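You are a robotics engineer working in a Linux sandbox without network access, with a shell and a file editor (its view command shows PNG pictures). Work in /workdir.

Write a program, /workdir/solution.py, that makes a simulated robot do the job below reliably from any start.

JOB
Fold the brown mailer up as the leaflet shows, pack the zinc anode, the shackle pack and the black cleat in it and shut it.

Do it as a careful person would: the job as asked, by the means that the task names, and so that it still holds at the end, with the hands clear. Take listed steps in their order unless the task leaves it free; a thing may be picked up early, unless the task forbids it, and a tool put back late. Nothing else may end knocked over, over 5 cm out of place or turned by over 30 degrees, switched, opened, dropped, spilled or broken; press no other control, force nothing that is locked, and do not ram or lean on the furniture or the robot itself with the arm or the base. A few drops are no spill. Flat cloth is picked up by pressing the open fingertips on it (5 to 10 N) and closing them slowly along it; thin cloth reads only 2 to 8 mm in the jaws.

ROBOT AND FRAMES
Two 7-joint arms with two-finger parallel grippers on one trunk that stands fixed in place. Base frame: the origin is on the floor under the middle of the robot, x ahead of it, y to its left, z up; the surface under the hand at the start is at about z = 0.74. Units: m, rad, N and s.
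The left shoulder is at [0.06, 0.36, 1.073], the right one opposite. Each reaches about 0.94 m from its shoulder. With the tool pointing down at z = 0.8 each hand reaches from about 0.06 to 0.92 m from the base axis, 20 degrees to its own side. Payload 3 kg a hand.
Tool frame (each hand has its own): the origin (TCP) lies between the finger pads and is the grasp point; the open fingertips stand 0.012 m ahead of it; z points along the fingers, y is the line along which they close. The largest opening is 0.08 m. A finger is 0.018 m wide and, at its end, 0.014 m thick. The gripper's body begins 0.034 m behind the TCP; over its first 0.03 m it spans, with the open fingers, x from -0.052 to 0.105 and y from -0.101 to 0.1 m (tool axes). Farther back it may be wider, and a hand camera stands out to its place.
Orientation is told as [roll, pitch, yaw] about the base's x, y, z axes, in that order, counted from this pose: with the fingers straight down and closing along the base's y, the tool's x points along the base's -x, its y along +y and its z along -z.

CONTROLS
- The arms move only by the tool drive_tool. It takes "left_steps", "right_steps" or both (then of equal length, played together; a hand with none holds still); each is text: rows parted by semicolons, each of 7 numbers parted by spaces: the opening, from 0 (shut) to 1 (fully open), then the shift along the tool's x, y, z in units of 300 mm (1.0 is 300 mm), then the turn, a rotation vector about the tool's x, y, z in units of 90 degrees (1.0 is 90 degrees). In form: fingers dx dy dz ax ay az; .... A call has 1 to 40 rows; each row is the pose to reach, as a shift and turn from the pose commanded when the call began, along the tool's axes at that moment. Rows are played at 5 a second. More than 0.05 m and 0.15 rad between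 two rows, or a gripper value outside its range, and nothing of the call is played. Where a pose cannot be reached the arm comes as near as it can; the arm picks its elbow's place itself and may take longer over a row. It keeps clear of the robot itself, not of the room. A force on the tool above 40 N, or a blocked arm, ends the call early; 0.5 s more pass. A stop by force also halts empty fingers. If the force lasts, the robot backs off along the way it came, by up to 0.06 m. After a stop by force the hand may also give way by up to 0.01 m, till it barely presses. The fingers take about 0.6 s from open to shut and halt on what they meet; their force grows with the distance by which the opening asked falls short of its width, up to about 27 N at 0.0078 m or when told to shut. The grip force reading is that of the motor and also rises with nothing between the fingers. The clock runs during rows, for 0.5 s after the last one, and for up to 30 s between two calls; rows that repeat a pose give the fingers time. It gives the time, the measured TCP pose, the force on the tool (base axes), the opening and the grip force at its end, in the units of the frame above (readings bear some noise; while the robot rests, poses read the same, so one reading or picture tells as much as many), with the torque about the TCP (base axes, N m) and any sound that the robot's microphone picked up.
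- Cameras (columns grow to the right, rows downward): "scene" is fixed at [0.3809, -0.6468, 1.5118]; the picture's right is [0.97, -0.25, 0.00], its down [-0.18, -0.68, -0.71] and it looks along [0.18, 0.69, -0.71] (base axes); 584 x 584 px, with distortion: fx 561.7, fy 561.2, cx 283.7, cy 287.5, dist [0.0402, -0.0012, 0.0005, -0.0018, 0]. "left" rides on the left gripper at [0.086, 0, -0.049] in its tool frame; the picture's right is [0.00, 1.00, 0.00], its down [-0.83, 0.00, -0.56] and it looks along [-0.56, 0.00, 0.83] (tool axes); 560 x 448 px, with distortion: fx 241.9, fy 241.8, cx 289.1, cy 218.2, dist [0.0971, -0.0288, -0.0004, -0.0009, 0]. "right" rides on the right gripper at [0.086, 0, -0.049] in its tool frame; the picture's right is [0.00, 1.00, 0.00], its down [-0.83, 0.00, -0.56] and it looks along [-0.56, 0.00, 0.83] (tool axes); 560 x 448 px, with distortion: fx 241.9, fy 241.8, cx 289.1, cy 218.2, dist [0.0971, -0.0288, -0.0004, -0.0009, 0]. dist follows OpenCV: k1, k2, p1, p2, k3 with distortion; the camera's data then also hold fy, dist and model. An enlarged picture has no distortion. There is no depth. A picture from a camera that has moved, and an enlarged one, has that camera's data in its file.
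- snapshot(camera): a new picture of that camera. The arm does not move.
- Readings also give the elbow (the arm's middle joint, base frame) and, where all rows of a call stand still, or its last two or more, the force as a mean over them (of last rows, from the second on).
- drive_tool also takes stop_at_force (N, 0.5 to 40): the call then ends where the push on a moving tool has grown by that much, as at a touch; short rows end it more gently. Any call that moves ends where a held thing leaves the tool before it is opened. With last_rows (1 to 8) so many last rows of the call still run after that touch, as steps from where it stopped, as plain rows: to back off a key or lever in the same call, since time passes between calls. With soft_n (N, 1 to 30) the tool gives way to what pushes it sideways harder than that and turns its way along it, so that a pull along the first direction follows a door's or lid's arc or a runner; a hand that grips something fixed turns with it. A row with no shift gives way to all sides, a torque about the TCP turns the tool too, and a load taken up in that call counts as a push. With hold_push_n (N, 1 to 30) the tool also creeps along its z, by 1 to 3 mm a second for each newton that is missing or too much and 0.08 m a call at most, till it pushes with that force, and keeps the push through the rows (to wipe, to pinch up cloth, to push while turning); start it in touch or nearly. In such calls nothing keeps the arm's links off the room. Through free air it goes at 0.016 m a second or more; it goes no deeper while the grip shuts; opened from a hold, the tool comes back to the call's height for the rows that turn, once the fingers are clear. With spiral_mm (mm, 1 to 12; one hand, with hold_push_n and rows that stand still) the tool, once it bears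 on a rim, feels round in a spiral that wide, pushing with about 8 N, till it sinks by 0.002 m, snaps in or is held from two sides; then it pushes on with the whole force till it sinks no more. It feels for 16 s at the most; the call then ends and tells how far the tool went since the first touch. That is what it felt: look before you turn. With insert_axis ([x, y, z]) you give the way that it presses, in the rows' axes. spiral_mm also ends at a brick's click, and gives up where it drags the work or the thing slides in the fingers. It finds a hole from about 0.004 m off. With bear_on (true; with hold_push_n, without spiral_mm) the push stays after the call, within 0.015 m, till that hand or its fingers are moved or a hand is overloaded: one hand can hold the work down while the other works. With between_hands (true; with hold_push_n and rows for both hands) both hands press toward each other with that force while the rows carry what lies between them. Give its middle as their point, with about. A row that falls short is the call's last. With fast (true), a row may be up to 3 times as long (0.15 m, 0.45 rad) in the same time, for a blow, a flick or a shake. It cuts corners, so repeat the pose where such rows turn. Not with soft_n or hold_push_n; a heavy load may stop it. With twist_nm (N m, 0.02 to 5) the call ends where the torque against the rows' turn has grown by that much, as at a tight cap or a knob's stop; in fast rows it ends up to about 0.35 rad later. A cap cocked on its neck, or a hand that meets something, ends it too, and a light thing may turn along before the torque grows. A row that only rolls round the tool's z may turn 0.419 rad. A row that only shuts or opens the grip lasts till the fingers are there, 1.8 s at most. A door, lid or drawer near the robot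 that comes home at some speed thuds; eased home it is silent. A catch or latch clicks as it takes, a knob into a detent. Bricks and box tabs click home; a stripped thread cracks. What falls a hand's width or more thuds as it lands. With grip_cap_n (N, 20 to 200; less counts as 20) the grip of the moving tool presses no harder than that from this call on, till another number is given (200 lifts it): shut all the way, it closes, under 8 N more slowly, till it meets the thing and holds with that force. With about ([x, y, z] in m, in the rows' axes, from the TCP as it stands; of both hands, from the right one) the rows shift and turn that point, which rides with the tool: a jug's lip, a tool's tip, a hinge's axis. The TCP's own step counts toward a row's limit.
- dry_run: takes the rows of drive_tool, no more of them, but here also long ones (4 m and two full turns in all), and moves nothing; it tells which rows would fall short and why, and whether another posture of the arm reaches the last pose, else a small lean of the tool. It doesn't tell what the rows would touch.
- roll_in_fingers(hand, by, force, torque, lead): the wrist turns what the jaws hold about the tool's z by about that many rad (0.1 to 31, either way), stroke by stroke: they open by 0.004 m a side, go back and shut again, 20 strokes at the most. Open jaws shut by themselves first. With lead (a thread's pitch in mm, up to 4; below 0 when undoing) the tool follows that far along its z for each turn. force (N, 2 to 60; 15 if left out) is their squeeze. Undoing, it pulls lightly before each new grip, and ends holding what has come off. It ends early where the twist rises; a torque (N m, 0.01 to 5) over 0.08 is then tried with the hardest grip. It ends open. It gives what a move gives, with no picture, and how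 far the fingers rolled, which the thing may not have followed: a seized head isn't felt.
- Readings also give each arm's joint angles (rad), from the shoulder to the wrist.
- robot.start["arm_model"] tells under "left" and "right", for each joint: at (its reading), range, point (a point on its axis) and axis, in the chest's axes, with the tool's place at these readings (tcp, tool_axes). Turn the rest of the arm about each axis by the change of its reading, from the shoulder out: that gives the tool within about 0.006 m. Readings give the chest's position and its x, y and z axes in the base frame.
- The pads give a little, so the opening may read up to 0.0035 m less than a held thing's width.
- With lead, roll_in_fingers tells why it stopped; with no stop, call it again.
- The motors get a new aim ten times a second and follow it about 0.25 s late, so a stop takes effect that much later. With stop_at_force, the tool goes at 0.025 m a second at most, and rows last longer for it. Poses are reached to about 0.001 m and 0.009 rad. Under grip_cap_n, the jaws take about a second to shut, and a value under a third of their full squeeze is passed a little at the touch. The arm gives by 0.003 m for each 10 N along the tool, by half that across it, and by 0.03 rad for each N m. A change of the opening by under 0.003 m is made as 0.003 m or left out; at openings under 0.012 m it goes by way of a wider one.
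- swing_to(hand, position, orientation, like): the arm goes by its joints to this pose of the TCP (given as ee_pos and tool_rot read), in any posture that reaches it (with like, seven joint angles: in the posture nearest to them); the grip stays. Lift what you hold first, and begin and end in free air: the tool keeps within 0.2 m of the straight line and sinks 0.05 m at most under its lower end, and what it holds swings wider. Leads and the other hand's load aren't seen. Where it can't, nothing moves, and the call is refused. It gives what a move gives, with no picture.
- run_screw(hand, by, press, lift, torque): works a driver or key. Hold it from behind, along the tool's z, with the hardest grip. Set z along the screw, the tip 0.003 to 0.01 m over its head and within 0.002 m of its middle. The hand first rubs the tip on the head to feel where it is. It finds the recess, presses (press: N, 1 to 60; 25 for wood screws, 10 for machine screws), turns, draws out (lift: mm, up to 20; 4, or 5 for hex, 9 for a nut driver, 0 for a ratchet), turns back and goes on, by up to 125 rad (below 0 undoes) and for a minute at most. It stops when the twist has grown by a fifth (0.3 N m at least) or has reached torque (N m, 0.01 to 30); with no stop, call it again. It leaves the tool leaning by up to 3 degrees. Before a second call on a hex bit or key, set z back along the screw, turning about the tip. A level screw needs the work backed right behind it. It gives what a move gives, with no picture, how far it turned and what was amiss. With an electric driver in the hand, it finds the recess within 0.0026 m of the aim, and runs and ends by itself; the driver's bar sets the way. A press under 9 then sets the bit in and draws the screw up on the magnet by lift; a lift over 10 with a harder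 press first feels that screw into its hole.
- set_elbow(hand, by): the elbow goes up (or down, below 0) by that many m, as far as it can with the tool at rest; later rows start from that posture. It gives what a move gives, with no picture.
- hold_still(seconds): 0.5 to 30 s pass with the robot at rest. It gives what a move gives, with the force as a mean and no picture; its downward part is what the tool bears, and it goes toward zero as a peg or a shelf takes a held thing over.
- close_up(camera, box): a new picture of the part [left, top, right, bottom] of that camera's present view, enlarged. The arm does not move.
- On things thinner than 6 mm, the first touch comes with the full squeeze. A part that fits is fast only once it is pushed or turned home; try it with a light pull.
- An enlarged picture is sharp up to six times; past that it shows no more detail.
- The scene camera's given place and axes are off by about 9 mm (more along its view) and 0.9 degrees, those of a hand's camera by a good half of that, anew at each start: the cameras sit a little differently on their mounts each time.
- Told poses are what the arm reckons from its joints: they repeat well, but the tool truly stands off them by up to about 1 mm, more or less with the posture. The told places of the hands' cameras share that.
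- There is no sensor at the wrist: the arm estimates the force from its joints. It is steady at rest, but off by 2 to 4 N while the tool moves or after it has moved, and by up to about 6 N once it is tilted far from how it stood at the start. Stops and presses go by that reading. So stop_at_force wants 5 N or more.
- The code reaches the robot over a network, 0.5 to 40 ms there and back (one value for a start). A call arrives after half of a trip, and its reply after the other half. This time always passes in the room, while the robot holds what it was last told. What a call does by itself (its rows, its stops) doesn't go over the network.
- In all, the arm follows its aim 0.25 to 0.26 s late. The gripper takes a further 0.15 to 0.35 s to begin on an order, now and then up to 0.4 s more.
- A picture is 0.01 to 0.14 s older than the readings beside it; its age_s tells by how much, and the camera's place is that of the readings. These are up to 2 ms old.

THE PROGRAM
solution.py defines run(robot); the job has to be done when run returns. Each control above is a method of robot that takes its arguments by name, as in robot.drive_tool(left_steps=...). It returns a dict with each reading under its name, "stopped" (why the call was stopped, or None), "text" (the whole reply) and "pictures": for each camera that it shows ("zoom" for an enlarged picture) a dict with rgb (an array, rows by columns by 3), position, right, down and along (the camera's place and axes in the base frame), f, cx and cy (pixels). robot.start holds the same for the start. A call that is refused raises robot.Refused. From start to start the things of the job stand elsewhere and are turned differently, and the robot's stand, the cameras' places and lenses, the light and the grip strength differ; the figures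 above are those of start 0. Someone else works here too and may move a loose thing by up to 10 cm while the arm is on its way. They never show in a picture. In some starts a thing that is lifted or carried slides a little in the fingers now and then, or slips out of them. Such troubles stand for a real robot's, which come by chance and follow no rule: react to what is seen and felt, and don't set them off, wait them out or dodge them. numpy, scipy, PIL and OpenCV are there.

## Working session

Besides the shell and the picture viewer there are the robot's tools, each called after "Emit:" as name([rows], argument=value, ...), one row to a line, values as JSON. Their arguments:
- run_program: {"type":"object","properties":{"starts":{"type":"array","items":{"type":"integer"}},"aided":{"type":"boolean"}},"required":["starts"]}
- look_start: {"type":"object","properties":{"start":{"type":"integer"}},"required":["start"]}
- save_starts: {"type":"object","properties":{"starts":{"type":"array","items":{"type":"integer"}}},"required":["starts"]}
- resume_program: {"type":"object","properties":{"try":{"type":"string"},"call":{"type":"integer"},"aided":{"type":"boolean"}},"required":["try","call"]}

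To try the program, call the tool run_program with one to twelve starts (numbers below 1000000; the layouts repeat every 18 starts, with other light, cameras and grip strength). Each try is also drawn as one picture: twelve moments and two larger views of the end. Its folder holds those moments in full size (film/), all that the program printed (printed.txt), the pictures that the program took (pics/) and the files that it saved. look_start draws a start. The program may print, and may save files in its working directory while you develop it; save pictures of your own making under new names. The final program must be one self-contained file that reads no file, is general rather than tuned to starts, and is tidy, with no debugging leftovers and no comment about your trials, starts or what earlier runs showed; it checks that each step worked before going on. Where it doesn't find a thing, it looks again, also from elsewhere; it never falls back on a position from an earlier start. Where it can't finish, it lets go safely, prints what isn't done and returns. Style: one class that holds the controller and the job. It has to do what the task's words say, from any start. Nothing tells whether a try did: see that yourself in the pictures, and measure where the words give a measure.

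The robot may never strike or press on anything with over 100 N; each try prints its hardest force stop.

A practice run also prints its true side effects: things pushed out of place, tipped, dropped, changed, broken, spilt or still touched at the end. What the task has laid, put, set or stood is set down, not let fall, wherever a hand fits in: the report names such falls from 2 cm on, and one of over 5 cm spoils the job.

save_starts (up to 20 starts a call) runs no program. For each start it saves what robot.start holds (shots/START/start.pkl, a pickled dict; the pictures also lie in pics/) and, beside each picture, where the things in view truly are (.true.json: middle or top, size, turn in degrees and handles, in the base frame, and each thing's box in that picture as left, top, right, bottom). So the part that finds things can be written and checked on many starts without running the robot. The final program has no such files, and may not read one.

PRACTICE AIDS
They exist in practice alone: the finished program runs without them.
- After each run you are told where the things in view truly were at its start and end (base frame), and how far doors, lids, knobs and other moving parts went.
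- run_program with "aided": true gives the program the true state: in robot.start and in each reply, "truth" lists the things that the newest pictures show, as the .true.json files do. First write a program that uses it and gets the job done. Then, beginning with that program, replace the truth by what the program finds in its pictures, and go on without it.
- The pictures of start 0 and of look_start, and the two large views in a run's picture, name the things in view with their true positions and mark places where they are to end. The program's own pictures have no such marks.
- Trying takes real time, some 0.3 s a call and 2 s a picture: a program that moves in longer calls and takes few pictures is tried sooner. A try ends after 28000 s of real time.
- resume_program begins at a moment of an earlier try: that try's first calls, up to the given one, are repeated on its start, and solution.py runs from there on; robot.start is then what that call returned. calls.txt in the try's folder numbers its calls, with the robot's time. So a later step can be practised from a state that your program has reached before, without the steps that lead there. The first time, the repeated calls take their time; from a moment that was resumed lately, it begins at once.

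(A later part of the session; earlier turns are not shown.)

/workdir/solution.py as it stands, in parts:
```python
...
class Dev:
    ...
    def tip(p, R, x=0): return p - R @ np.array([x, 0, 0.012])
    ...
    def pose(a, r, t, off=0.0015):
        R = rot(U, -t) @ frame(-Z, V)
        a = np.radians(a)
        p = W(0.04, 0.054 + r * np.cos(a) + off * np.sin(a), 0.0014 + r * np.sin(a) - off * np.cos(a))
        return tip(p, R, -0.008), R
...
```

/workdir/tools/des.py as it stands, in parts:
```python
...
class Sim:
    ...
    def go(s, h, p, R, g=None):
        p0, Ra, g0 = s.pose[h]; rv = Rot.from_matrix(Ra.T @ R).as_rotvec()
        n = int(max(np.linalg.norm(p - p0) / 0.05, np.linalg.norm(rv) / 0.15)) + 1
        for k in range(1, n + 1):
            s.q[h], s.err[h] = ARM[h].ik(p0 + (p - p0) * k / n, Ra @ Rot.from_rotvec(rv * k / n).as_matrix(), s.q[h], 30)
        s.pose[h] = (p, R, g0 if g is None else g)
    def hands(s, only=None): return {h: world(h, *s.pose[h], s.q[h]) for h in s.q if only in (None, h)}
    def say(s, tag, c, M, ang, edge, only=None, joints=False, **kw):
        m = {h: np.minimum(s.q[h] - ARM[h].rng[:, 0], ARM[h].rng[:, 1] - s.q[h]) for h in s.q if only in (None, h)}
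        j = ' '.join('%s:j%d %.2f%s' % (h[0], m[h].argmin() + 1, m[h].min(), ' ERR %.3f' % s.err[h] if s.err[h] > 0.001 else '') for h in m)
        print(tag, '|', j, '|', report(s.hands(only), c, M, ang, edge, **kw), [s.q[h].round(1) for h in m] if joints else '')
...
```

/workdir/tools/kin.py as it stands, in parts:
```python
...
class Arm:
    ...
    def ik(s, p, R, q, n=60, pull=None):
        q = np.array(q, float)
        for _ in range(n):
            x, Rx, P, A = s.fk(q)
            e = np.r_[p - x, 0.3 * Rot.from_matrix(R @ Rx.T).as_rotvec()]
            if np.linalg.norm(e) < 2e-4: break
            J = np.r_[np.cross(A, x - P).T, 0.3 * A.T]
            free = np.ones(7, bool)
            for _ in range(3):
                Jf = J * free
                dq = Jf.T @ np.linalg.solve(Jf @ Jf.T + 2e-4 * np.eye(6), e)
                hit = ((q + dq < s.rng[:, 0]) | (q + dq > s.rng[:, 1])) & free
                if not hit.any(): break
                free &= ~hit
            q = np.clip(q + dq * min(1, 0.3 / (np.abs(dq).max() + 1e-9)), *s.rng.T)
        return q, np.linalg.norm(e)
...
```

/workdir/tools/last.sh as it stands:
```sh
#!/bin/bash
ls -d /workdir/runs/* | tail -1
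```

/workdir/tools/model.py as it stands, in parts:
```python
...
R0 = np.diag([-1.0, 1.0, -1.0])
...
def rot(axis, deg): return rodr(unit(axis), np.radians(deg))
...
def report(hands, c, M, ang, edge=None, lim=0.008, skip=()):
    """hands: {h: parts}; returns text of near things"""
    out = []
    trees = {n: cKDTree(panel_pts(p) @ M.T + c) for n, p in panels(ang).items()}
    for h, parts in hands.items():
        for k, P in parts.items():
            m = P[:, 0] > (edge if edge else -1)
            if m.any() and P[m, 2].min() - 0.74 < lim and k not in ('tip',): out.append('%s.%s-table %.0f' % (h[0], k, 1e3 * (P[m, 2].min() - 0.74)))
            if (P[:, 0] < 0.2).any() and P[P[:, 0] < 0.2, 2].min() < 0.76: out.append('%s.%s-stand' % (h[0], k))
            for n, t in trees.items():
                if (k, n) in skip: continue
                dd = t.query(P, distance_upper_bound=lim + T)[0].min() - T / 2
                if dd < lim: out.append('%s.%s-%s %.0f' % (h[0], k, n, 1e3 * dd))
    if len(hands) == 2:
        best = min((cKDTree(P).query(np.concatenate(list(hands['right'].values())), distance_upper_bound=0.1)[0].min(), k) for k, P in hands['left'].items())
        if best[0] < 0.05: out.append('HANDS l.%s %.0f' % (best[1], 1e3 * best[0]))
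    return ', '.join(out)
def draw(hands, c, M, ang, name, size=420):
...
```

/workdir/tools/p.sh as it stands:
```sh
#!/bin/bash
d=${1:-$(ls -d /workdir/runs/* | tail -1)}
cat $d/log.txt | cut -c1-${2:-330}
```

View /workdir/view/a.png

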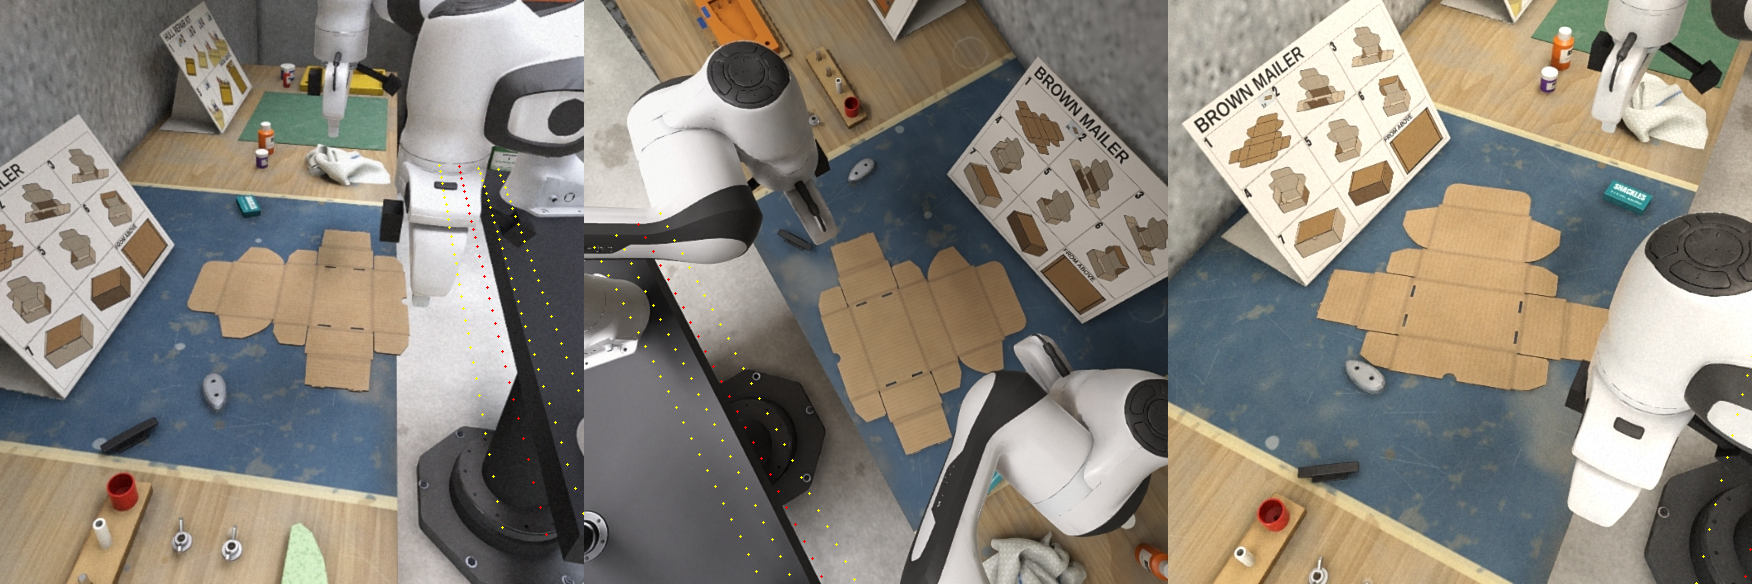

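```bash
cd /workdir; python3 - <<'EOF'
s=open('tools/kin.py').read()
s=s.replace("dq = Jf.T @ np.linalg.solve(Jf @ Jf.T + 2e-4 * np.eye(6), e)","""G = Jf.T @ np.linalg.inv(Jf @ Jf.T + 2e-4 * np.eye(6))
                z = np.zeros(7); z[2] = 0.3 * (0.07 - q[2])
                z += 1.5 * (np.maximum(0, s.rng[:, 0] + 0.15 - q) - np.maximum(0, q - s.rng[:, 1] + 0.15))
                dq = G @ e + (np.eye(7) - G @ Jf) @ (z * free) * (it < n - 8)""").replace("for _ in range(n):\n            x,","for it in range(n):\n            x,").replace("if np.linalg.norm(e) < 2e-4: break","if np.linalg.norm(e) < 2e-4 and it > 6: break")
open('tools/kin.py','w').write(s)
s=open('tools/model.py').read()
s=s.replace("if (P[:, 0] < 0.2).any() and P[P[:, 0] < 0.2, 2].min() < 0.76: out.append('%s.%s-stand' % (h[0], k))","st = np.hypot(np.maximum(P[:, 0] - 0.17, 0), np.maximum(P[:, 2] - 0.74, 0)).min()\n            if st < 0.015: out.append('%s.%s-stand %.0f' % (h[0], k, 1e3 * st))")
open('tools/model.py','w').write(s)
s=open('tools/des.py').read()
s+='''
def ypr(e): return Rot.from_euler('xyz', np.radians(e[::-1])).as_matrix() @ R0
class Sim2(Sim):
    def __init__(s):
        Sim.__init__(s); s.e = {}
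        for h, y in (('left', 0.25), ('right', -0.25)):
            Sim.go(s, h, np.array([0.45, y, 1.0]), R0); s.e[h] = np.zeros(3)
    def to(s, h, p, e, g=None, at=(0, 0, 0.012)):
        e = np.array(e, float); p = p - ypr(e) @ np.array(at); p0 = s.pose[h][0]; e0 = s.e[h]
        n = int(np.abs(e - e0).max() / 40) + 1
        for k in range(1, n + 1): s.go(h, p0 + (p - p0) * k / n, ypr(e0 + (e - e0) * k / n), g)
        s.e[h] = e
'''
open('tools/des.py','w').write(s)
EOF
cat > /tmp/d1.py <<'EOF'
import sys; sys.path.insert(0,'/workdir/tools')
from des import *
ims=[]
for al in (0,35):
  for edge in (0.30,0.45):
    print('alpha',al,'edge',edge)
    yaw=90+al; M=rot(Z,yaw); U,V,_=M.T
    near=max(0.25,edge-0.13)
    c=np.array([near+0.277*np.cos(np.radians(al))+0.06*np.sin(np.radians(al)),0.04+al*0.002,0.74])
    W=lambda u,v,w: c+M@np.array([u,v,w])
    s=Sim2()
    s.to('left',W(0.19,0,0.003),(-90+al,-12,0),0.8,(0.008,0,0.012))
    for a,r,t in ((-3,.205,38),(30,.205,38),(60,.205,40),(90,.205,45),(105,.205,45),(120,.16,45),(135,.12,45)):
        b=np.radians(a)
        s.to('right',W(0.03,0.054+r*np.cos(b),r*np.sin(b)),(180+al*0.5,t,0),0,(0.008,0,0.012)); s.say('p1 %d'%a,c,M,{'Bw':max(a,0),'Fw':80},edge,joints=a<0 or a>130,skip=[('tip','Riw'),('tip','Rwt')])
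    ims.append(draw(s.hands(),c,M,{'Bw':135,'Fw':80},None))
cv2.imwrite('/workdir/view/a.png',np.vstack(ims[::2]))
EOF
python3 /tmp/d1.py
```

```text
alpha 0 edge 0.3
p1 -3 | l:j4 0.64 r:j4 0.71 | r.block-stand 11, r.tip-tuck -1, r.fing-tuck -1 [array([ 0.1,  0.5,  0.2,  2.4,  0.6,  0.2, -1.8]), array([ 1.2,  0.6,  0.1,  2.3, -1.6,  0.7, -0.4])]
p1 30 | l:j4 0.64 r:j4 0.59 | r.tip-tuck -1, r.fing-tuck -0 
p1 60 | l:j4 0.64 r:j4 0.63 | r.tip-tuck -1, r.fing-tuck 2 
p1 90 | l:j4 0.64 r:j4 0.78 | r.tip-tuck -1, HANDS l.fore 0 
p1 105 | l:j4 0.64 r:j4 0.90 | r.tip-tuck -1, HANDS l.wrist 0 
p1 120 | l:j4 0.64 r:j4 1.00 | r.tip-lid -1, r.tip-tuck 6, HANDS l.wrist 1 
p1 135 | l:j4 0.64 r:j4 1.06 | r.tip-lid -0, HANDS l.wrist 2 [array([ 0.1,  0.5,  0.2,  2.4,  0.6,  0.2, -1.8]), array([ 0.7,  0.6,  0.1,  2. , -1.7,  0.5, -0.9])]
alpha 0 edge 0.45
p1 -3 | l:j4 0.86 r:j4 0.79 | r.tip-tuck -1, r.fing-tuck -1 [array([ 0.1,  0.6,  0.1,  2.2,  0.4,  0.4, -1.7]), array([ 1. ,  0.6,  0.1,  2.3, -1.7,  0.6, -0.5])]
p1 30 | l:j4 0.86 r:j4 0.67 | r.tip-tuck -1, r.fing-tuck -0 
p1 60 | l:j4 0.86 r:j4 0.74 | r.tip-tuck -1, r.fing-tuck 2, HANDS l.wrist 50 
p1 90 | l:j4 0.86 r:j4 0.93 | r.tip-tuck -1, HANDS l.fore 0 
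p1 105 | l:j4 0.86 r:j4 1.06 | r.tip-tuck -1, HANDS l.wrist 0 
p1 120 | l:j4 0.86 r:j6 1.07 | r.tip-lid -1, r.tip-tuck 6, HANDS l.fore 1 
p1 135 | l:j4 0.86 r:j2 1.03 | r.tip-lid -0, HANDS l.wrist 1 [array([ 0.1,  0.6,  0.1,  2.2,  0.4,  0.4, -1.7]), array([ 0.6,  0.7,  0.1,  1.8, -1.6,  0.5, -1. ])]
alpha 35 edge 0.3
p1 -3 | l:j4 0.45 r:j4 0.48 | r.tip-tuck -1, r.fing-tuck -1 [array([ 0.3,  0.4,  0.2,  2.6,  1.8,  0. , -2.4]), array([ 1. ,  0.5,  0.1,  2.6, -2.2,  0.6, -0.2])]
p1 30 | l:j4 0.45 r:j4 0.39 | r.tip-tuck -1, r.fing-tuck -1 
p1 60 | l:j4 0.45 r:j4 0.51 | r.tip-tuck -1, r.fing-tuck -1, HANDS l.wrist 27 
p1 90 | l:j4 0.45 r:j4 0.78 | r.tip-tuck -1, r.fing-tuck 6, HANDS l.wrist 1 
p1 105 | l:j4 0.45 r:j4 0.95 | l.wrist-tuck 0, r.tip-tuck -1, HANDS l.wrist 1 
p1 120 | l:j4 0.45 r:j6 0.97 | r.tip-lid -1, r.tip-tuck 3, HANDS l.wrist 0 
p1 135 | l:j4 0.45 r:j6 0.99 | r.tip-lid -1, HANDS l.wrist 2 [array([ 0.3,  0.4,  0.2,  2.6,  1.8,  0. , -2.4]), array([ 0.8,  0.6,  0.1,  1.9, -1.8,  0.4, -0.9])]
alpha 35 edge 0.45
p1 -3 | l:j4 0.43 r:j5 0.55 | r.tip-tuck -1, r.fing-tuck -1 [array([-0.1,  0.5,  0.4,  2.6,  0.7, -0.1, -1.4]), array([ 0.8,  0.5,  0.1,  2.4, -2.3,  0.5, -0.3])]
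p1 30 | l:j4 0.43 r:j4 0.52 | r.tip-tuck -1, r.fing-tuck -1 
p1 60 | l:j4 0.43 r:j4 0.65 | r.tip-tuck -1, r.fing-tuck -1, HANDS l.wrist 8 
p1 90 | l:j4 0.43 r:j6 0.92 | r.tip-tuck -1, r.fing-tuck 6, HANDS l.fore 1 
p1 105 | l:j4 0.43 r:j6 0.91 | r.tip-tuck -1, HANDS l.wrist 1 
p1 120 | l:j4 0.43 r:j6 0.91 | r.tip-lid -1, r.tip-tuck 3, HANDS l.fore 2 
p1 135 | l:j4 0.43 r:j6 0.92 | r.tip-lid -1, HANDS l.wrist 2 [array([-0.1,  0.5,  0.4,  2.6,  0.7, -0.1, -1.4]), array([ 0.7,  0.8,  0.1,  1.7, -1.7,  0.3, -1.1])]
```

```bash
cd /workdir; sed -i 's/if best\[0\] < 0.05/if best[0] < 0.09/' tools/model.py; cat > /tmp/d1.py <<'EOF'
import sys; sys.path.insert(0,'/workdir/tools')
from des import *
ims=[]
for al,az,ul,hp in ((0,30,-0.04,-20),(-20,20,-0.04,-20),(-20,30,-0.04,-20),(15,30,-0.04,-20)):
  for edge in (0.30,0.45):
    print('alpha',al,'az',az,'edge',edge)
    yaw=90+al; M=rot(Z,yaw); U,V,_=M.T
    near=max(0.25,edge-0.13)
    c=np.array([near+0.277*np.cos(np.radians(al))+0.06*np.sin(np.radians(abs(al))),0.04,0.74])
    W=lambda u,v,w: c+M@np.array([u,v,w])
    s=Sim2()
    s.to('left',W(0.19,0,0.003),(-90+al,hp,0),0.8,(0.008,0,0.012))
    for a,r,t in ((-3,.205,38),(90,.205,50),(105,.205,50),(135,.12,45)):
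        b=np.radians(a)
        s.to('right',W(ul,0.054+r*np.cos(b),r*np.sin(b)),(180+al+az,t,0),0,(0.008,0,0.012)); s.say('p1 %d'%a,c,M,{'Bw':max(a,0),'Fw':80},edge,joints=a<0,skip=[('tip','Riw'),('tip','Rwt'),('tip','tuck'),('tip','lid')])
        if a==105 and edge<0.4: ims.append(draw(s.hands(),c,M,{'Bw':105,'Fw':80},None))
cv2.imwrite('/workdir/view/a.png',np.vstack(ims[:2]))
EOF
python3 /tmp/d1.py
```

```text
alpha 0 az 30 edge 0.3
p1 -3 | l:j4 0.68 r:j5 0.44 | r.body-stand 11, r.block-stand 15, r.fing-tuck -1 [array([ 0.2,  0.5,  0.1,  2.4,  1. ,  0.3, -2.2]), array([ 1. ,  0.5,  0.1,  2.6, -2.4,  0.6, -0.2])]
p1 90 | l:j4 0.68 r:j5 0.33 | r.fing-tuck 3 
p1 105 | l:j4 0.68 r:j5 0.22 | r.fing-tuck 6, HANDS l.wrist 75 
p1 135 | l:j4 0.68 r:j5 0.12 |  
alpha 0 az 30 edge 0.45
p1 -3 | l:j4 0.89 r:j5 0.31 | r.fing-tuck -1 [array([ 0.1,  0.6,  0.1,  2.2,  0.7,  0.4, -2. ]), array([ 0.8,  0.5,  0.1,  2.4, -2.6,  0.5, -0.2])]
p1 90 | l:j4 0.89 r:j5 0.21 | r.fing-tuck 3 
p1 105 | l:j4 0.89 r:j5 0.15 | r.fing-tuck 6, HANDS l.wrist 73 
p1 135 | l:j4 0.89 r:j5 0.14 |  
alpha -20 az 20 edge 0.3
p1 -3 | l:j4 0.95 r:j4 0.77 | r.fing-tuck -1 [array([ 0.1,  0.6,  0.1,  2.1,  0.6,  0.6, -2.2]), array([ 1.2,  0.6,  0.1,  2.3, -1.5,  0.7, -0.5])]
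p1 90 | l:j4 0.95 r:j4 0.64 | r.fing-tuck 6, HANDS l.wrist 85 
p1 105 | l:j4 0.95 r:j4 0.72 | HANDS l.wrist 58 
p1 135 | l:j4 0.95 r:j4 0.87 | HANDS l.wrist 85 
alpha -20 az 20 edge 0.45
p1 -3 | l:j2 0.97 r:j4 0.85 | r.fing-tuck -1 [array([ 0.1,  0.8,  0.1,  1.8,  0.4,  0.7, -2.1]), array([ 1. ,  0.6,  0.1,  2.2, -1.6,  0.6, -0.5])]
p1 90 | l:j2 0.97 r:j4 0.80 | r.fing-tuck 6, HANDS l.wrist 80 
p1 105 | l:j2 0.97 r:j4 0.89 | HANDS l.wrist 58 
p1 135 | l:j2 0.97 r:j5 1.01 | HANDS l.wrist 85 
alpha -20 az 30 edge 0.3
p1 -3 | l:j4 0.95 r:j4 0.74 | r.block-stand 14, r.fing-tuck -1 [array([ 0.1,  0.6,  0.1,  2.1,  0.6,  0.6, -2.2]), array([ 1.2,  0.6,  0.1,  2.3, -1.7,  0.6, -0.5])]
p1 90 | l:j4 0.95 r:j4 0.63 | r.fing-tuck 3 
p1 105 | l:j4 0.95 r:j4 0.71 | r.fing-tuck 6, HANDS l.wrist 74 
p1 135 | l:j4 0.95 r:j5 0.72 |  
alpha -20 az 30 edge 0.45
p1 -3 | l:j2 0.97 r:j4 0.82 | r.fing-tuck -1 [array([ 0.1,  0.8,  0.1,  1.8,  0.4,  0.7, -2.1]), array([ 1. ,  0.6,  0.1,  2.2, -1.8,  0.6, -0.5])]
p1 90 | l:j2 0.97 r:j4 0.79 | r.fing-tuck 3 
p1 105 | l:j2 0.97 r:j4 0.90 | r.fing-tuck 6, HANDS l.wrist 72 
p1 135 | l:j2 0.97 r:j5 0.77 |  
alpha 15 az 30 edge 0.3
p1 -3 | l:j4 0.59 r:j5 0.00 | r.fing-tuck -1 [array([ 0.3,  0.4,  0.1,  2.4,  1.4,  0.2, -2.3]), array([-0.1,  0.6,  0.8,  2.7, -2.9,  0.7, -0.6])]
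p1 90 | l:j4 0.59 r:j5 0.03 | r.fing-tuck 3 
p1 105 | l:j4 0.59 r:j5 0.05 | r.fing-tuck 6, HANDS l.wrist 77 
p1 135 | l:j4 0.59 r:j5 0.07 |  
alpha 15 az 30 edge 0.45
p1 -3 | l:j4 0.74 r:j5 0.00 | r.fing-tuck -1 [array([ 0.1,  0.5,  0.2,  2.3,  1. ,  0.3, -2. ]), array([-0.4,  0.8,  0.8,  2.6, -2.9,  0.6, -1. ])]
p1 90 | l:j4 0.74 r:j5 0.07 | r.fing-tuck 3 
p1 105 | l:j4 0.74 r:j5 0.11 | r.fing-tuck 6, HANDS l.wrist 74 
p1 135 | l:j4 0.74 r:j5 0.12 |  
```

View /workdir/view/a.png

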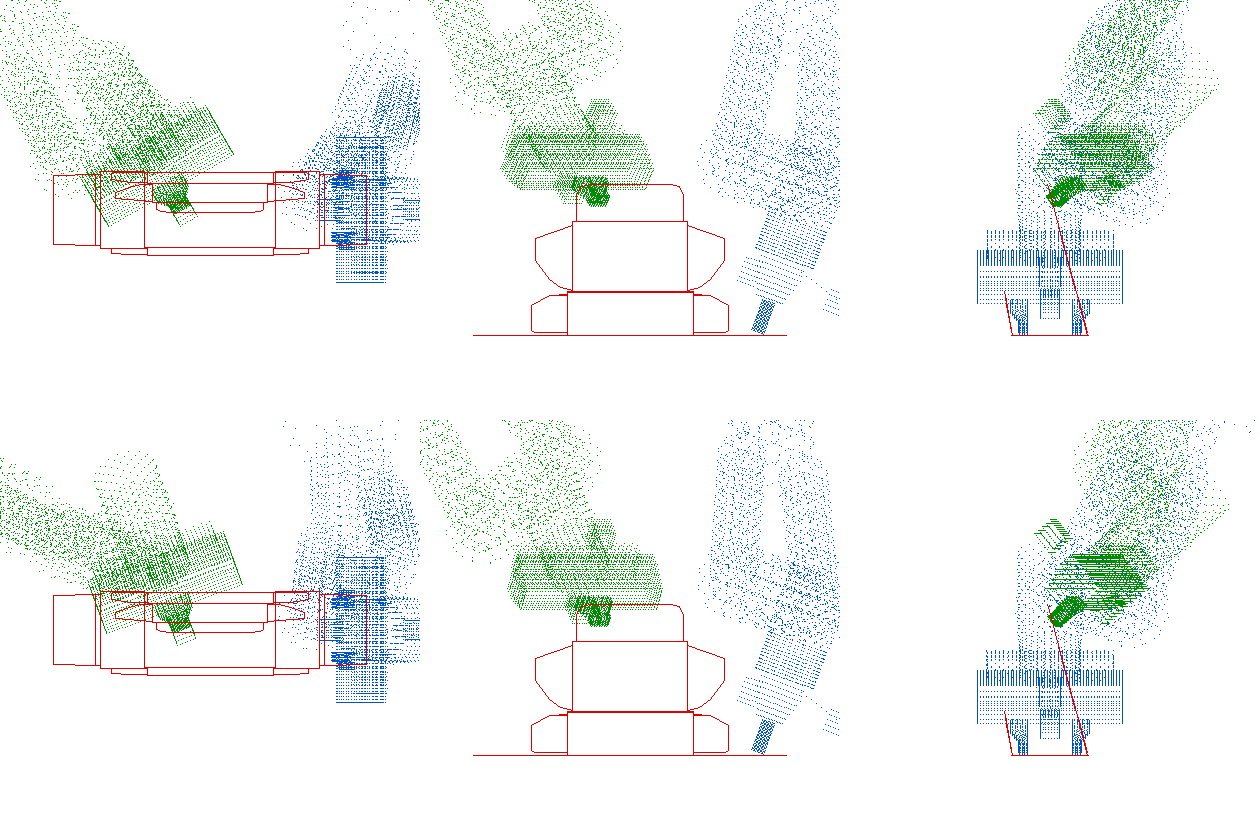

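```bash
mkdir -p /workdir/src; cd /workdir; cat > src/a_motion.py <<'EOF'
import cv2
import numpy as np
from scipy.spatial.transform import Rotation

LEFT, RIGHT = -1, 1
NAME = {LEFT: "left", RIGHT: "right"}
DOWN = np.diag([-1.0, 1.0, -1.0])
TIP = 0.012
CARD = 0.0028
STAND = 0.17


class Failure(Exception):
    """A step did not work."""


class Bump(Failure):
    """A move was stopped or fell short."""


def spin(degrees):
    return Rotation.from_euler("z", degrees, degrees=True).as_matrix()


def attitude(pose):
    """The tool's axes for a pose [x, y, z, yaw, pitch, roll, opening], in m and degrees."""
    return Rotation.from_euler("ZYX", pose[3:6], degrees=True).as_matrix() @ DOWN


def wrap(degrees):
    return (degrees + 180.0) % 360.0 - 180.0


class MailerJob:
    def __init__(self, robot):
        self.robot = robot
        self.reading = robot.start
        self.pose = {}
        for side in NAME:
            self.pose[side] = np.array([0, 0, 0, 0, 0, 0, min(1.0, self.gap(side) / 0.08)])
            self.sync(side)
        self.table = 0.74
        self.edge = None
        self.centre = None
        self.yaw = None

    # Motion

    def read(self, side, key):
        return np.array(self.reading[f"{NAME[side]}_{key}"], float)

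    def gap(self, side):
        return float(self.read(side, "finger_gap"))

    def sync(self, side):
        """Take the measured pose as the commanded one."""
        pose = self.pose[side]
        angles = np.degrees(self.read(side, "tool_rot"))[::-1]
        angles[0] = pose[3] + wrap(angles[0] - pose[3])
        self.pose[side] = np.r_[self.read(side, "ee_pos"), angles, pose[6]]

    def call(self, control, **arguments):
        self.reading = getattr(self.robot, control)(**arguments)
        return self.reading

    def wait(self, seconds):
        self.call("hold_still", seconds=seconds)

    def rows(self, side, poses):
        start, axes = self.pose[side], attitude(self.pose[side])
        return ";".join(" ".join(f"{value:.6f}" for value in (
            pose[6], *(axes.T @ (pose[:3] - start[:3]) / 0.3),
            *(Rotation.from_matrix(axes.T @ attitude(pose)).as_rotvec() / (np.pi / 2)))) for pose in poses)

    def move(self, paths, step=0.045, **options):
        """Play a list of poses for each hand in paths; step is the longest row, in m."""
        paths = {side: np.atleast_2d(path) for side, path in paths.items()}
        rows = {side: [self.pose[side]] for side in paths}
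        for k in range(max(map(len, paths.values()))):
            legs = {side: path[min(k, len(path) - 1)] - rows[side][-1] for side, path in paths.items()}
            count = int(max(max(np.linalg.norm(leg[:3]) / step, np.abs(leg[3:6]).sum() / 8) for leg in legs.values()) + 0.999) or 1
            for side, leg in legs.items():
                first = rows[side][-1]
                rows[side] += [first + leg * (i + 1) / count for i in range(count)]
        total = len(next(iter(rows.values()))) - 1
        size = int(np.ceil(total / np.ceil(total / 20 if self.turns_far(rows) else total / 40)))
        for k in range(1, total + 1, size):
            part = {side: np.clip(rows[side][k:k + size], [-9] * 3 + [-999] * 3 + [0], [9] * 3 + [999] * 3 + [1]) for side in rows}
            self.call("drive_tool", **{f"{NAME[side]}_steps": self.rows(side, part[side]) for side in part}, **options)
            for side in part:
                self.pose[side] = part[side][-1]
            if self.reading["stopped"] or "out of reach" in self.reading["text"]:
                for side in NAME:
                    self.sync(side)
                if "as much as was asked" in (self.reading["stopped"] or ""):
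                    return True
                raise Bump(self.reading["stopped"] or "a pose is out of reach")
        return False

    @staticmethod
    def turns_far(rows):
        return any(np.ptp(np.array(path)[:, 3:6], axis=0).sum() > 160 for path in rows.values())

    def go(self, side, *poses, step=0.045, **options):
        return self.move({side: poses}, step, **options)

    def shifted(self, side, shift=(0, 0, 0), opening=None):
        pose = self.pose[side].copy()
        pose[:3] += shift
        if opening is not None:
            pose[6] = opening
        return pose

    def grip(self, side, opening):
        self.go(side, self.shifted(side, opening=opening))

    @staticmethod
    def aim(point, yaw, pitch=0.0, roll=0.0, opening=0.0, tool=(0, 0, TIP)):
        """The pose that puts the tool's point `tool` on `point`."""
        pose = np.r_[point, yaw, pitch, roll, opening]
        pose[:3] -= attitude(pose) @ tool
        return pose

    def rest(self, side):
        return np.array([0.42, -side * 0.33, self.table + 0.3, side * 60, 0, 0, 0])

    def retire(self, *sides):
        """Rise straight up and go aside."""
        paths = {}
        for side in sides:
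            up = self.pose[side].copy()
            up[2] = max(up[2], self.table + 0.2)
            home = self.rest(side)
            home[3] = side * np.clip(side * up[3], 0, 180)
            paths[side] = [up, home]
        self.move(paths)
        for side in sides:
            self.sync(side)

    def approach(self, side, pose, lift=0.06):
        """Come to `lift` above a pose, turning the hand high up and on its own side."""
        above, high = pose.copy(), pose.copy()
        above[2] += lift
        high[2] = max(above[2], self.table + 0.2)
        turned = self.pose[side].copy()
        turned[3:] = pose[3:]
        self.go(side, turned, high, above)

    def press(self, side, pose, depth=0.005):
        """Hold the card down with the fingertips, which `pose` puts just on it."""
        for attempt in range(4):
            try:
                self.go(side, pose + [0, 0, 0.003, 0, 0, 0, 0], step=0.015)
                self.go(side, pose - [0, 0, 0.001, 0, 0, 0, 0], pose - [0, 0, depth, 0, 0, 0, 0], step=0.0015)
                return
            except Bump:
                self.go(side, self.shifted(side, (0, 0, 0.01)))
                self.sync(side)
        raise Failure("the card could not be held down")

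    # The mailer's frame: u to its right, v from its front wall to its lid, w up from the bench

    def point(self, u, v, w):
        return np.r_[self.centre, self.table] + spin(self.yaw) @ [u, v, w]

    def at(self, side, u, v, w, yaw, pitch=0.0, roll=0.0, opening=0.0, tool=(0, 0, TIP)):
        """A pose at the mailer, whose front faces the robot; given for the right hand, mirrored for the left."""
        return self.aim(self.point(side * u, v, w), side * yaw + wrap(self.yaw + 90), pitch, side * roll, opening,
                        np.array(tool) * [1, side, 1])
EOF
cat > src/b_fold.py <<'EOF'

    # Sliding and turning the mailer

    def place_for(self, yaw, y, outline):
        """Where the base's middle belongs at this heading: near the robot, far from the leaflet."""
        nearest = (outline @ spin(yaw)[0, :2]).min()
        return np.array([max(STAND + 0.04, self.edge - 0.07) - nearest, y])

    def cage_stroke(self, goal, turn):
        """The longest part of a turn that two fingertips in opposite inner corners can make."""
        best = None
        for su in (-1, 1):
            for sv in (-1, 1):
                way = []
                for angle in np.linspace(0, turn, int(abs(turn) / 5) + 2):
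                    yaw = self.yaw + angle
                    share = np.clip(abs(turn - angle) / 40, 0, 1)
                    centroid = spin(yaw)[1, 1] * 0.055
                    centre = share * self.place_for(yaw, goal[1] - centroid, OUTLINE) + (1 - share) * goal
                    for place in ([self.centre, centre] if not way else [centre]):
                        tips = self.cage_tips(place, yaw, su, sv, 0.0015)
                        spread = tips[LEFT][1] - tips[RIGHT][1]
                        reach = max(np.hypot(tips[side][0] - 0.06, tips[side][1] + side * 0.36) for side in NAME)
                        if spread < 0.13 or reach > 0.785:
                            break
                        way.append((place, yaw))
                    else:
                        continue
                    break
                score = abs(way[-1][1] - self.yaw) + spread if len(way) > 1 else -1
                if score >= 0 and (best is None or score > best[0]):
                    best = score, su, sv, way
        if best is None:
            raise Failure("the blank is out of reach")
        return best[1:]

    def cage_tips(self, centre, yaw, su, sv, play):
        """Poses of the shut fingertips in the corners between side flaps and ears; (su, sv) is the left hand's."""
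        axes = spin(yaw)
        half = np.abs(axes[:2, :2].T) @ [0.0075, 0.012] + 0.0015 + play
        offset = axes @ np.r_[[su, sv] * ([0.140, 0.055] + half), 0]
        middle = np.r_[centre, self.table + 0.0009]
        return {LEFT: self.aim(middle + offset, 0), RIGHT: self.aim(middle - offset, 0)}

    def square_up(self):
        """Slide the flat blank until its front wall faces the robot and overhangs the bench."""
        goal = np.array([self.edge + 0.082, self.lane])
        for attempt in range(5):
            turn = wrap(-90 - self.yaw)
            if abs(turn) < 5 and abs(self.centre[0] - goal[0]) < 0.008 and abs(self.centre[1] - goal[1]) < 0.04:
                return
            su, sv, way = self.cage_stroke(goal, turn)
            wide = self.cage_tips(self.centre, self.yaw, su, sv, 0.008)
            up = np.array([0, 0, 1.0, 0, 0, 0, 0])
            self.move({side: [wide[side] + 0.15 * up, wide[side] + 0.01 * up] for side in NAME})
            self.move(wide, step=0.004)
            self.move(self.cage_tips(self.centre, self.yaw, su, sv, 0.0015), step=0.003)
            tips = [self.cage_tips(*place, su, sv, 0.0015) for place in way]
            self.move({side: [tip[side] for tip in tips] for side in NAME}, step=0.016)
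            self.centre, self.yaw = way[-1]
            wide = self.cage_tips(self.centre, self.yaw, su, sv, 0.006)
            self.move({side: [wide[side], wide[side] + 0.03 * up] for side in NAME}, step=0.015)
            self.retire(LEFT, RIGHT)
            self.locate()
        raise Failure("the blank could not be brought to the bench's edge")

    def wall_grip(self, side, yaw, opening):
        return self.aim(self.point(0, -0.054, 0.038), yaw, opening=opening)

    def carry(self, side, turn, goal, outline):
        """Turn the mailer on the bench by its standing front wall, taking a new grip where the wrist runs out."""
        strokes = int(np.ceil(abs(turn) / 165)) or 1
        heading = self.yaw + turn
        while True:
            turn = heading - self.yaw
            options = [self.yaw + 180 * k for k in range(-3, 4)]
            options = [(np.clip(side * (yaw + turn), -62, 228) * side - yaw, yaw) for yaw in options if -66 <= side * yaw <= 232]
            part, yaw = max(options, key=lambda option: abs(option[0]))
            self.approach(side, self.wall_grip(side, yaw, 0.6))
            self.go(side, self.wall_grip(side, yaw, 0.6), step=0.02)
            self.grip(side, 0)
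            if self.gap(side) < 0.0003:
                raise Failure("the front wall was missed")
            path, first = [], self.yaw
            for angle in np.linspace(0, part, int(abs(part) / 6) + 2)[1:]:
                self.yaw = first + angle
                share = np.clip(abs(heading - self.yaw) / 40, 0, 1)
                self.centre = share * self.place_for(self.yaw, goal[1] - spin(self.yaw)[1, 1] * 0.04, outline) + (1 - share) * goal
                path.append(self.wall_grip(side, yaw + angle, 0))
            self.go(side, *path, step=0.016)
            self.grip(side, 0.6)
            self.go(side, self.shifted(side, (0, 0, 0.07)))
            self.note("carried")
            if abs(heading - self.yaw) < 0.5:
                break
        self.yaw = wrap(self.yaw)
        self.retire(side)

    # Walls

    def raise_front_wall(self):
        hold = self.at(LEFT, 0.055, 0.015, CARD, 180, -18, tool=(0.007, 0, TIP))
        self.approach(LEFT, hold, 0.02)
        self.press(LEFT, hold)

        def push(angle, radius=0.05):
            turn = np.radians(angle)
            return self.at(RIGHT, 0.055, -0.054 - radius * np.cos(turn) - 0.0015 * np.sin(turn),
                           CARD / 2 + radius * np.sin(turn) - 0.0015 * np.cos(turn),
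                           195, np.interp(angle, [0, 60], [38, 48]), tool=(0.008, 0, TIP))

        self.approach(RIGHT, push(-5, 0.085), 0.03)
        self.go(RIGHT, push(-5, 0.085), push(-8), step=0.012)
        self.note("under")
        for a in (20, 60, 100, 135):
            self.go(RIGHT, *[push(angle) for angle in np.linspace(a - 30, a, 7)], step=0.008)
            self.note("front %d" % a)
        self.wait(4)
        self.go(RIGHT, *[push(angle) for angle in range(125, 60, -10)], push(65, 0.09), step=0.02)
        self.note("front done")
        self.retire(RIGHT)
        self.go(LEFT, self.shifted(LEFT, (0, 0, 0.015)), step=0.005)
        self.retire(LEFT)

    def raise_back_wall(self):
        hold = self.aim(self.point(0.19, 0, CARD), self.yaw - 180, -20, 0, 0.8, (0.007, 0, TIP))
        self.approach(LEFT, hold, 0.02)
        self.press(LEFT, hold)

        def push(angle, radius):
            turn = np.radians(angle)
            point = self.point(-0.04, 0.054 + radius * np.cos(turn) + 0.0015 * np.sin(turn),
                               CARD / 2 + radius * np.sin(turn) - 0.0015 * np.cos(turn))
            return self.aim(point, self.yaw + 115, np.interp(angle, [0, 90], [38, 50]), tool=(0.008, 0, TIP))

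        self.approach(RIGHT, push(-1, 0.25), 0.03)
        self.go(RIGHT, push(-1, 0.25), push(-2, 0.205), step=0.012)
        self.note("under")
        reach = lambda angle: np.interp(angle, [100, 135], [0.205, 0.12])
        for a in (15, 30, 45, 60, 75, 90, 105, 120, 135):
            self.go(RIGHT, *[push(angle, reach(angle)) for angle in np.linspace(a - 12, a, 5)], step=0.015)
            self.note("back %d" % a)
        self.wait(4)
        self.go(RIGHT, *[push(angle, reach(angle)) for angle in range(125, 50, -10)], push(50, 0.25), step=0.03)
        self.note("back done")
        self.retire(RIGHT)
        self.go(LEFT, self.shifted(LEFT, (0, 0, 0.015)), step=0.005)
        self.retire(LEFT)
EOF
cat > src/dev.py <<'EOF'


OUTLINE = np.array([(s * u, v) for s in (-1, 1) for u, v in ((0.09, -0.1165), (0.14, -0.1), (0.2255, -0.049), (0.2255, 0.049), (0.135, 0.197), (0.07, 0.275))])
SHORT = {'right':'R','left':'L','front':'F','back':'B','wall':'w','ear':'e','outer':'o','inner':'i','top':'t','lid':'lid','wing':'wg','tuck':'tuck','flap':''}
np.set_printoptions(precision=3, suppress=True, linewidth=200)
class Dev(MailerJob):
    def __init__(s, robot):
        s.lines = []; s.n = 0; s.th = {}; s.now = {}
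        MailerJob.__init__(s, robot)
        s.keep(robot.start)
    def keep(s, r):
        s.now = {t['name']: t for t in r.get('truth', []) or []}
        s.th.update(s.now)
    def call(s, control, **kw):
        s.n += 1
        r = MailerJob.call(s, control, **kw); s.keep(r)
        snd = [l for l in r['text'].split('\n') if 'sound' in l.lower() or 'click' in l or 'thud' in l or 'heard' in l]
        if r.get('stopped') or 'out of reach' in r['text'] or snd:
            s.log('#%d !!' % s.n, (r.get('stopped') or '')[:150], [l[:250] for l in r['text'].split('\n') if 'out of reach' in l] or '', snd or '')
        return r
    def snap(s, *cams):
        for c in cams: s.n += 1; s.keep(s.robot.snapshot(camera=c))
    def log(s, *a): s.lines.append(' '.join(str(x) for x in a))
    def note(s, tag, joints=False):
        a = ' '.join(''.join(SHORT[w] for w in n.split()[2:]) + '=%.0f' % t['now'] for n, t in sorted(s.now.items()) if 'now' in t and 'mailer' in n and abs(t['now']) > 1.4)
        b = s.now.get('brown mailer')
        if b is None or s.centre is None: b = ''
        else: b = 'd(%.0f %.0f %.0f) %.0f t%s' % (*((np.array(b['centre']) - np.r_[s.centre, 0.741]) * 1e3 @ spin(s.yaw)), wrap(b['yaw'] - s.yaw), b['tilt'])
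        f = ' '.join('%s(%.0f %.0f %.0f)' % (NAME[h][0], *s.read(h, 'force')) for h in NAME)
        s.log('#%d %s t%.0f %s | %s | %s' % (s.n, tag, s.reading['time_s'], a, b, f), *([s.read(h, 'joint angles').round(1) for h in NAME] if joints else []))
    def locate(s):
        s.snap('scene')
        s.note('located')
        t = s.th['brown mailer']
        s.centre, s.yaw = np.array(t['centre'][:2]), t['yaw']
        e = [n for n in s.now if 'inner wall' in n and abs(s.now[n]['now']) < 2]
        if len(e) == 2 and all(abs(s.now[n]['centre'][2] - 0.741) < 0.003 for n in e):
            d = np.array(s.now['brown mailer right inner wall']['centre']) - s.now['brown mailer left inner wall']['centre']
            s.yaw = np.degrees(np.arctan2(d[1], d[0]))
def run(robot):
    d = Dev(robot)
    try: job(d)
    except Failure as e:
        d.log('FAILED', e); d.snap('scene', 'left', 'right'); d.note('end', True)
    finally: open('log.txt', 'w').write('\n'.join(d.lines) + '\n')
EOF
cat > tools/mk.sh <<'EOF'
cd /workdir; cat src/[a-c]_*.py src/dev.py > solution.py; cat >> solution.py; python3 -c "import ast;ast.parse(open('solution.py').read())"
EOF
bash tools/mk.sh <<'EOF'
def job(d):
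    d.edge, d.lane = 0.375, 0.02
    d.retire(LEFT, RIGHT)
    d.locate()
    d.square_up()
    d.raise_front_wall()
    d.locate()
    d.carry(LEFT, 160, np.array([max(0.25, d.edge - 0.13) + 0.281, d.lane]), OUTLINE[[2, 3, 4, 5, 8, 9, 10, 11]])
    d.locate()
    d.raise_back_wall()
    d.locate()
EOF
```

```text
(no output)
```

Emit:
run_program(starts=[15], aided=true)

```text
start 15: the program ran to its end; ended at 8 s after 8 calls; force stops 1, the hardest at 40 N; side effects: none; picture: runs/026_start15/film.png
truly, at the start (base frame, m): brown mailer middle [0.52, 0.006, 0.741], turned -91.0 degrees; zinc anode middle [0.544, 0.326, 0.748], turned 111.0 degrees; brown mailer inside top [0.524, 0.006, 0.743], turned -91.0 degrees; shackle pack middle [0.606, -0.294, 0.748], turned -60.0 degrees; black cleat middle [0.814, 0.291, 0.748], turned -176.0 degrees; brown mailer right outer wall middle [0.518, -0.119, 0.741], turned to -0.0 degrees (shut 90.0, open 0.0); brown mailer right wall top middle [0.517, -0.154, 0.741], turned to 0.0 degrees (shut 90.0, open 0.0); brown mailer right inner wall middle [0.517, -0.188, 0.741], turned to 0.0 degrees (shut 90.0, open 0.0); brown mailer right front ear middle [0.434, -0.106, 0.741], turned to -0.0 degrees (shut 90.0, open 0.0); brown mailer right back ear middle [0.602, -0.109, 0.741], turned to 0.0 degrees (shut 90.0, open 0.0); brown mailer front wall middle [0.435, 0.007, 0.741], turned to 0.0 degrees (shut 90.0, open 0.0); brown mailer left inner wall middle [0.523, 0.2, 0.741], turned to 0.0 degrees (shut 90.0, open 0.0); brown mailer back wall middle [0.605, 0.005, 0.741], turned to -0.0 degrees (shut 90.0, open 0.0); brown mailer left wall top middle [0.522, 0.166, 0.741], turned to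 0.0 degrees (shut 90.0, open 0.0); brown mailer right lid wing middle [0.688, -0.102, 0.741], turned to 0.0 degrees (shut 90.0, open 0.0); red pouring cup middle [0.705, 0.448, 0.77], turned -90.0 degrees
truly, at the end (base frame, m): brown mailer middle [0.52, 0.006, 0.741], turned -91.0 degrees; zinc anode middle [0.544, 0.326, 0.748], turned 111.0 degrees; shackle pack middle [0.606, -0.294, 0.748], turned -60.0 degrees; black cleat middle [0.814, 0.291, 0.748], turned -176.0 degrees; brown mailer left front ear middle [0.438, 0.121, 0.741], turned to -0.0 degrees (shut 90.0, open 0.0); brown mailer right back ear middle [0.602, -0.109, 0.741], turned to 0.0 degrees (shut 90.0, open 0.0); brown mailer right wall top middle [0.517, -0.154, 0.741], turned to 0.0 degrees (shut 90.0, open 0.0); brown mailer left wall top middle [0.522, 0.166, 0.741], turned to 0.0 degrees (shut 90.0, open 0.0); brown mailer right inner wall middle [0.517, -0.188, 0.741], turned to 0.0 degrees (shut 90.0, open 0.0); brown mailer left inner wall middle [0.523, 0.2, 0.741], turned to 0.0 degrees (shut 90.0, open 0.0); brown mailer right outer wall middle [0.518, -0.119, 0.741], turned to -0.0 degrees (shut 90.0, open 0.0); brown mailer left outer wall middle [0.522, 0.131, 0.741], turned to -0.0 degrees (shut 90.0, open 0.0); brown mailer right lid wing middle [0.688, -0.102, 0.741], turned to 0.0 degrees (shut 90.0, open 0.0); brown mailer front wall middle [0.435, 0.007, 0.741], turned to 0.0 degrees (shut 90.0, open 0.0); brown mailer back wall middle [0.605, 0.005, 0.741], turned to -0.0 degrees (shut 90.0, open 0.0); brown mailer right front ear middle [0.434, -0.106, 0.741], turned to -0.0 degrees (shut 90.0, open 0.0)
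truly, parts that move: brown mailer right outer wall turns from 90 (shut) to 0 (open) degrees: -0 at the start, -0 to -0 on the way, -0 at the end; brown mailer right wall top turns from 90 (shut) to 0 (open) degrees: 0 at the start, 0 to 0 on the way, 0 at the end; brown mailer right inner wall turns from 90 (shut) to 0 (open) degrees: 0 at the start, 0 to 0 on the way, 0 at the end; brown mailer right front ear turns from 90 (shut) to 0 (open) degrees: -0 at the start, -0 to -0 on the way, -0 at the end; brown mailer right back ear turns from 90 (shut) to 0 (open) degrees: 0 at the start, 0 to 0 on the way, 0 at the end; brown mailer front wall turns from 90 (shut) to 0 (open) degrees: 0 at the start, 0 to 0 on the way, 0 at the end; brown mailer left inner wall turns from 90 (shut) to 0 (open) degrees: 0 at the start, 0 to 0 on the way, 0 at the end; brown mailer back wall turns from 90 (shut) to 0 (open) degrees: -0 at the start, -0 to -0 on the way, -0 at the end
```

```bash
cd /workdir; bash tools/p.sh; cp $(bash tools/last.sh)/film.png view/a.png
```

```text
#2 located t3  |  | l(1 -0 0) r(0 0 -1)
#5 !! stopped in row 2 (left hand): the force on the tool passed its limit at 40 N (the readings are from after the stop); the commanded pose is now the mea  
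FAILED stopped in row 2 (left hand): the force on the tool passed its limit at 40 N (the readings are from after the stop); the commanded pose is now the measured one
#8 end t8  | d(0 0 0) -0 t0 | l(-0 0 1) r(-2 1 -1) [ 0.3  0.4  0.1  2.6 -0.3  0.2  0.6] [ 0.3  0.6  0.   2.1 -0.   0.4  0.4]
```

View /workdir/view/a.png

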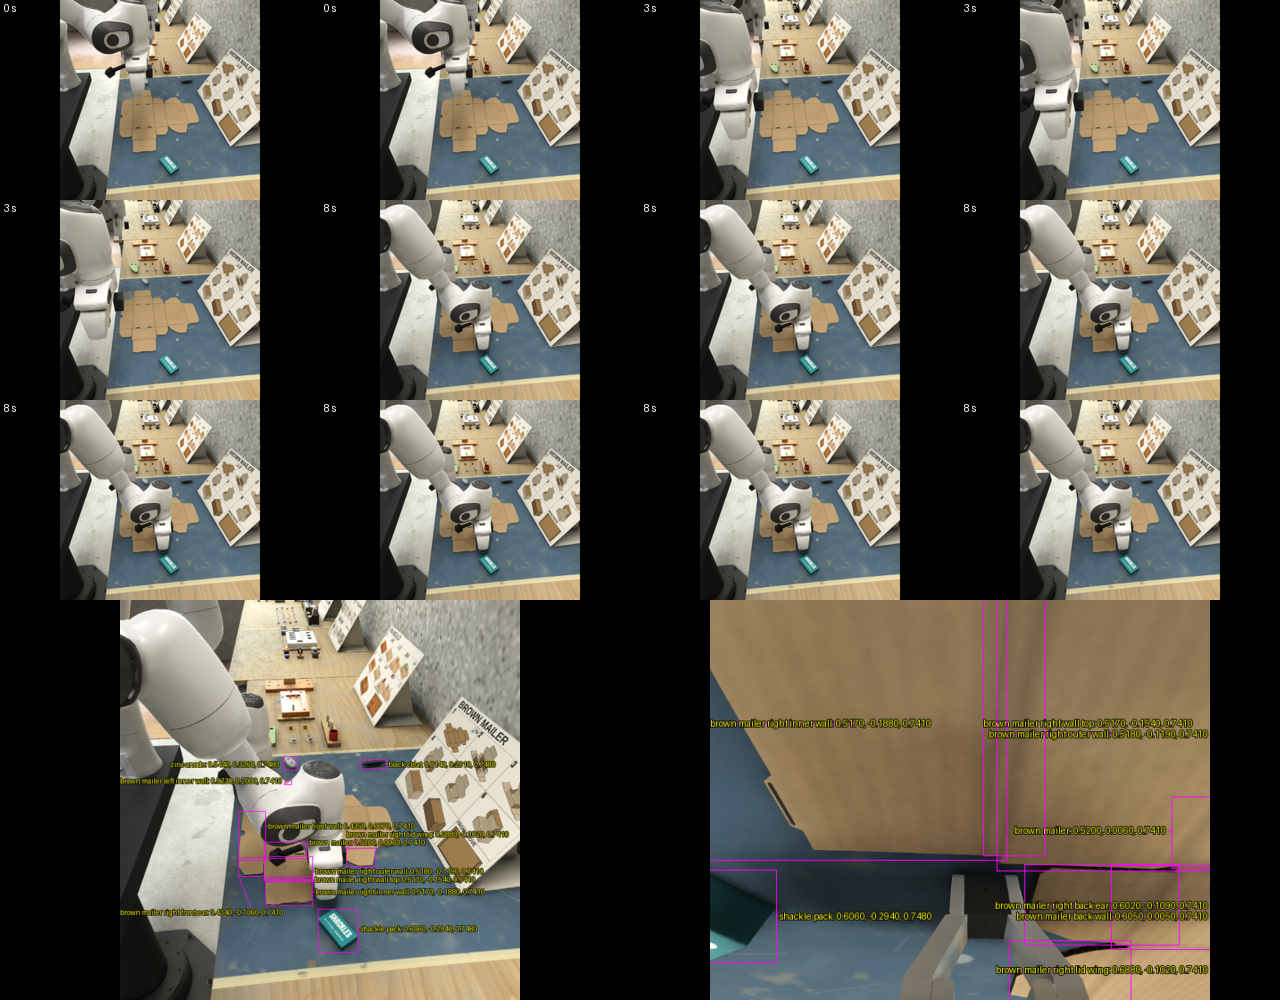

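```bash
cd /workdir; sed -i 's/self.table + 0.0009/self.table + 0.0018/' src/b_fold.py; cat > /tmp/job.py <<'EOF'
def job(d):
    d.edge, d.lane = 0.375, 0.02
    d.retire(LEFT, RIGHT)
    d.locate()
    d.square_up()
    d.raise_front_wall()
    d.locate()
    d.carry(LEFT, 160, np.array([max(0.25, d.edge - 0.13) + 0.281, d.lane]), OUTLINE[[2, 3, 4, 5, 8, 9, 10, 11]])
    d.locate()
    d.raise_back_wall()
    d.locate()
EOF
bash tools/mk.sh < /tmp/job.py
```

```text
(no output)
```

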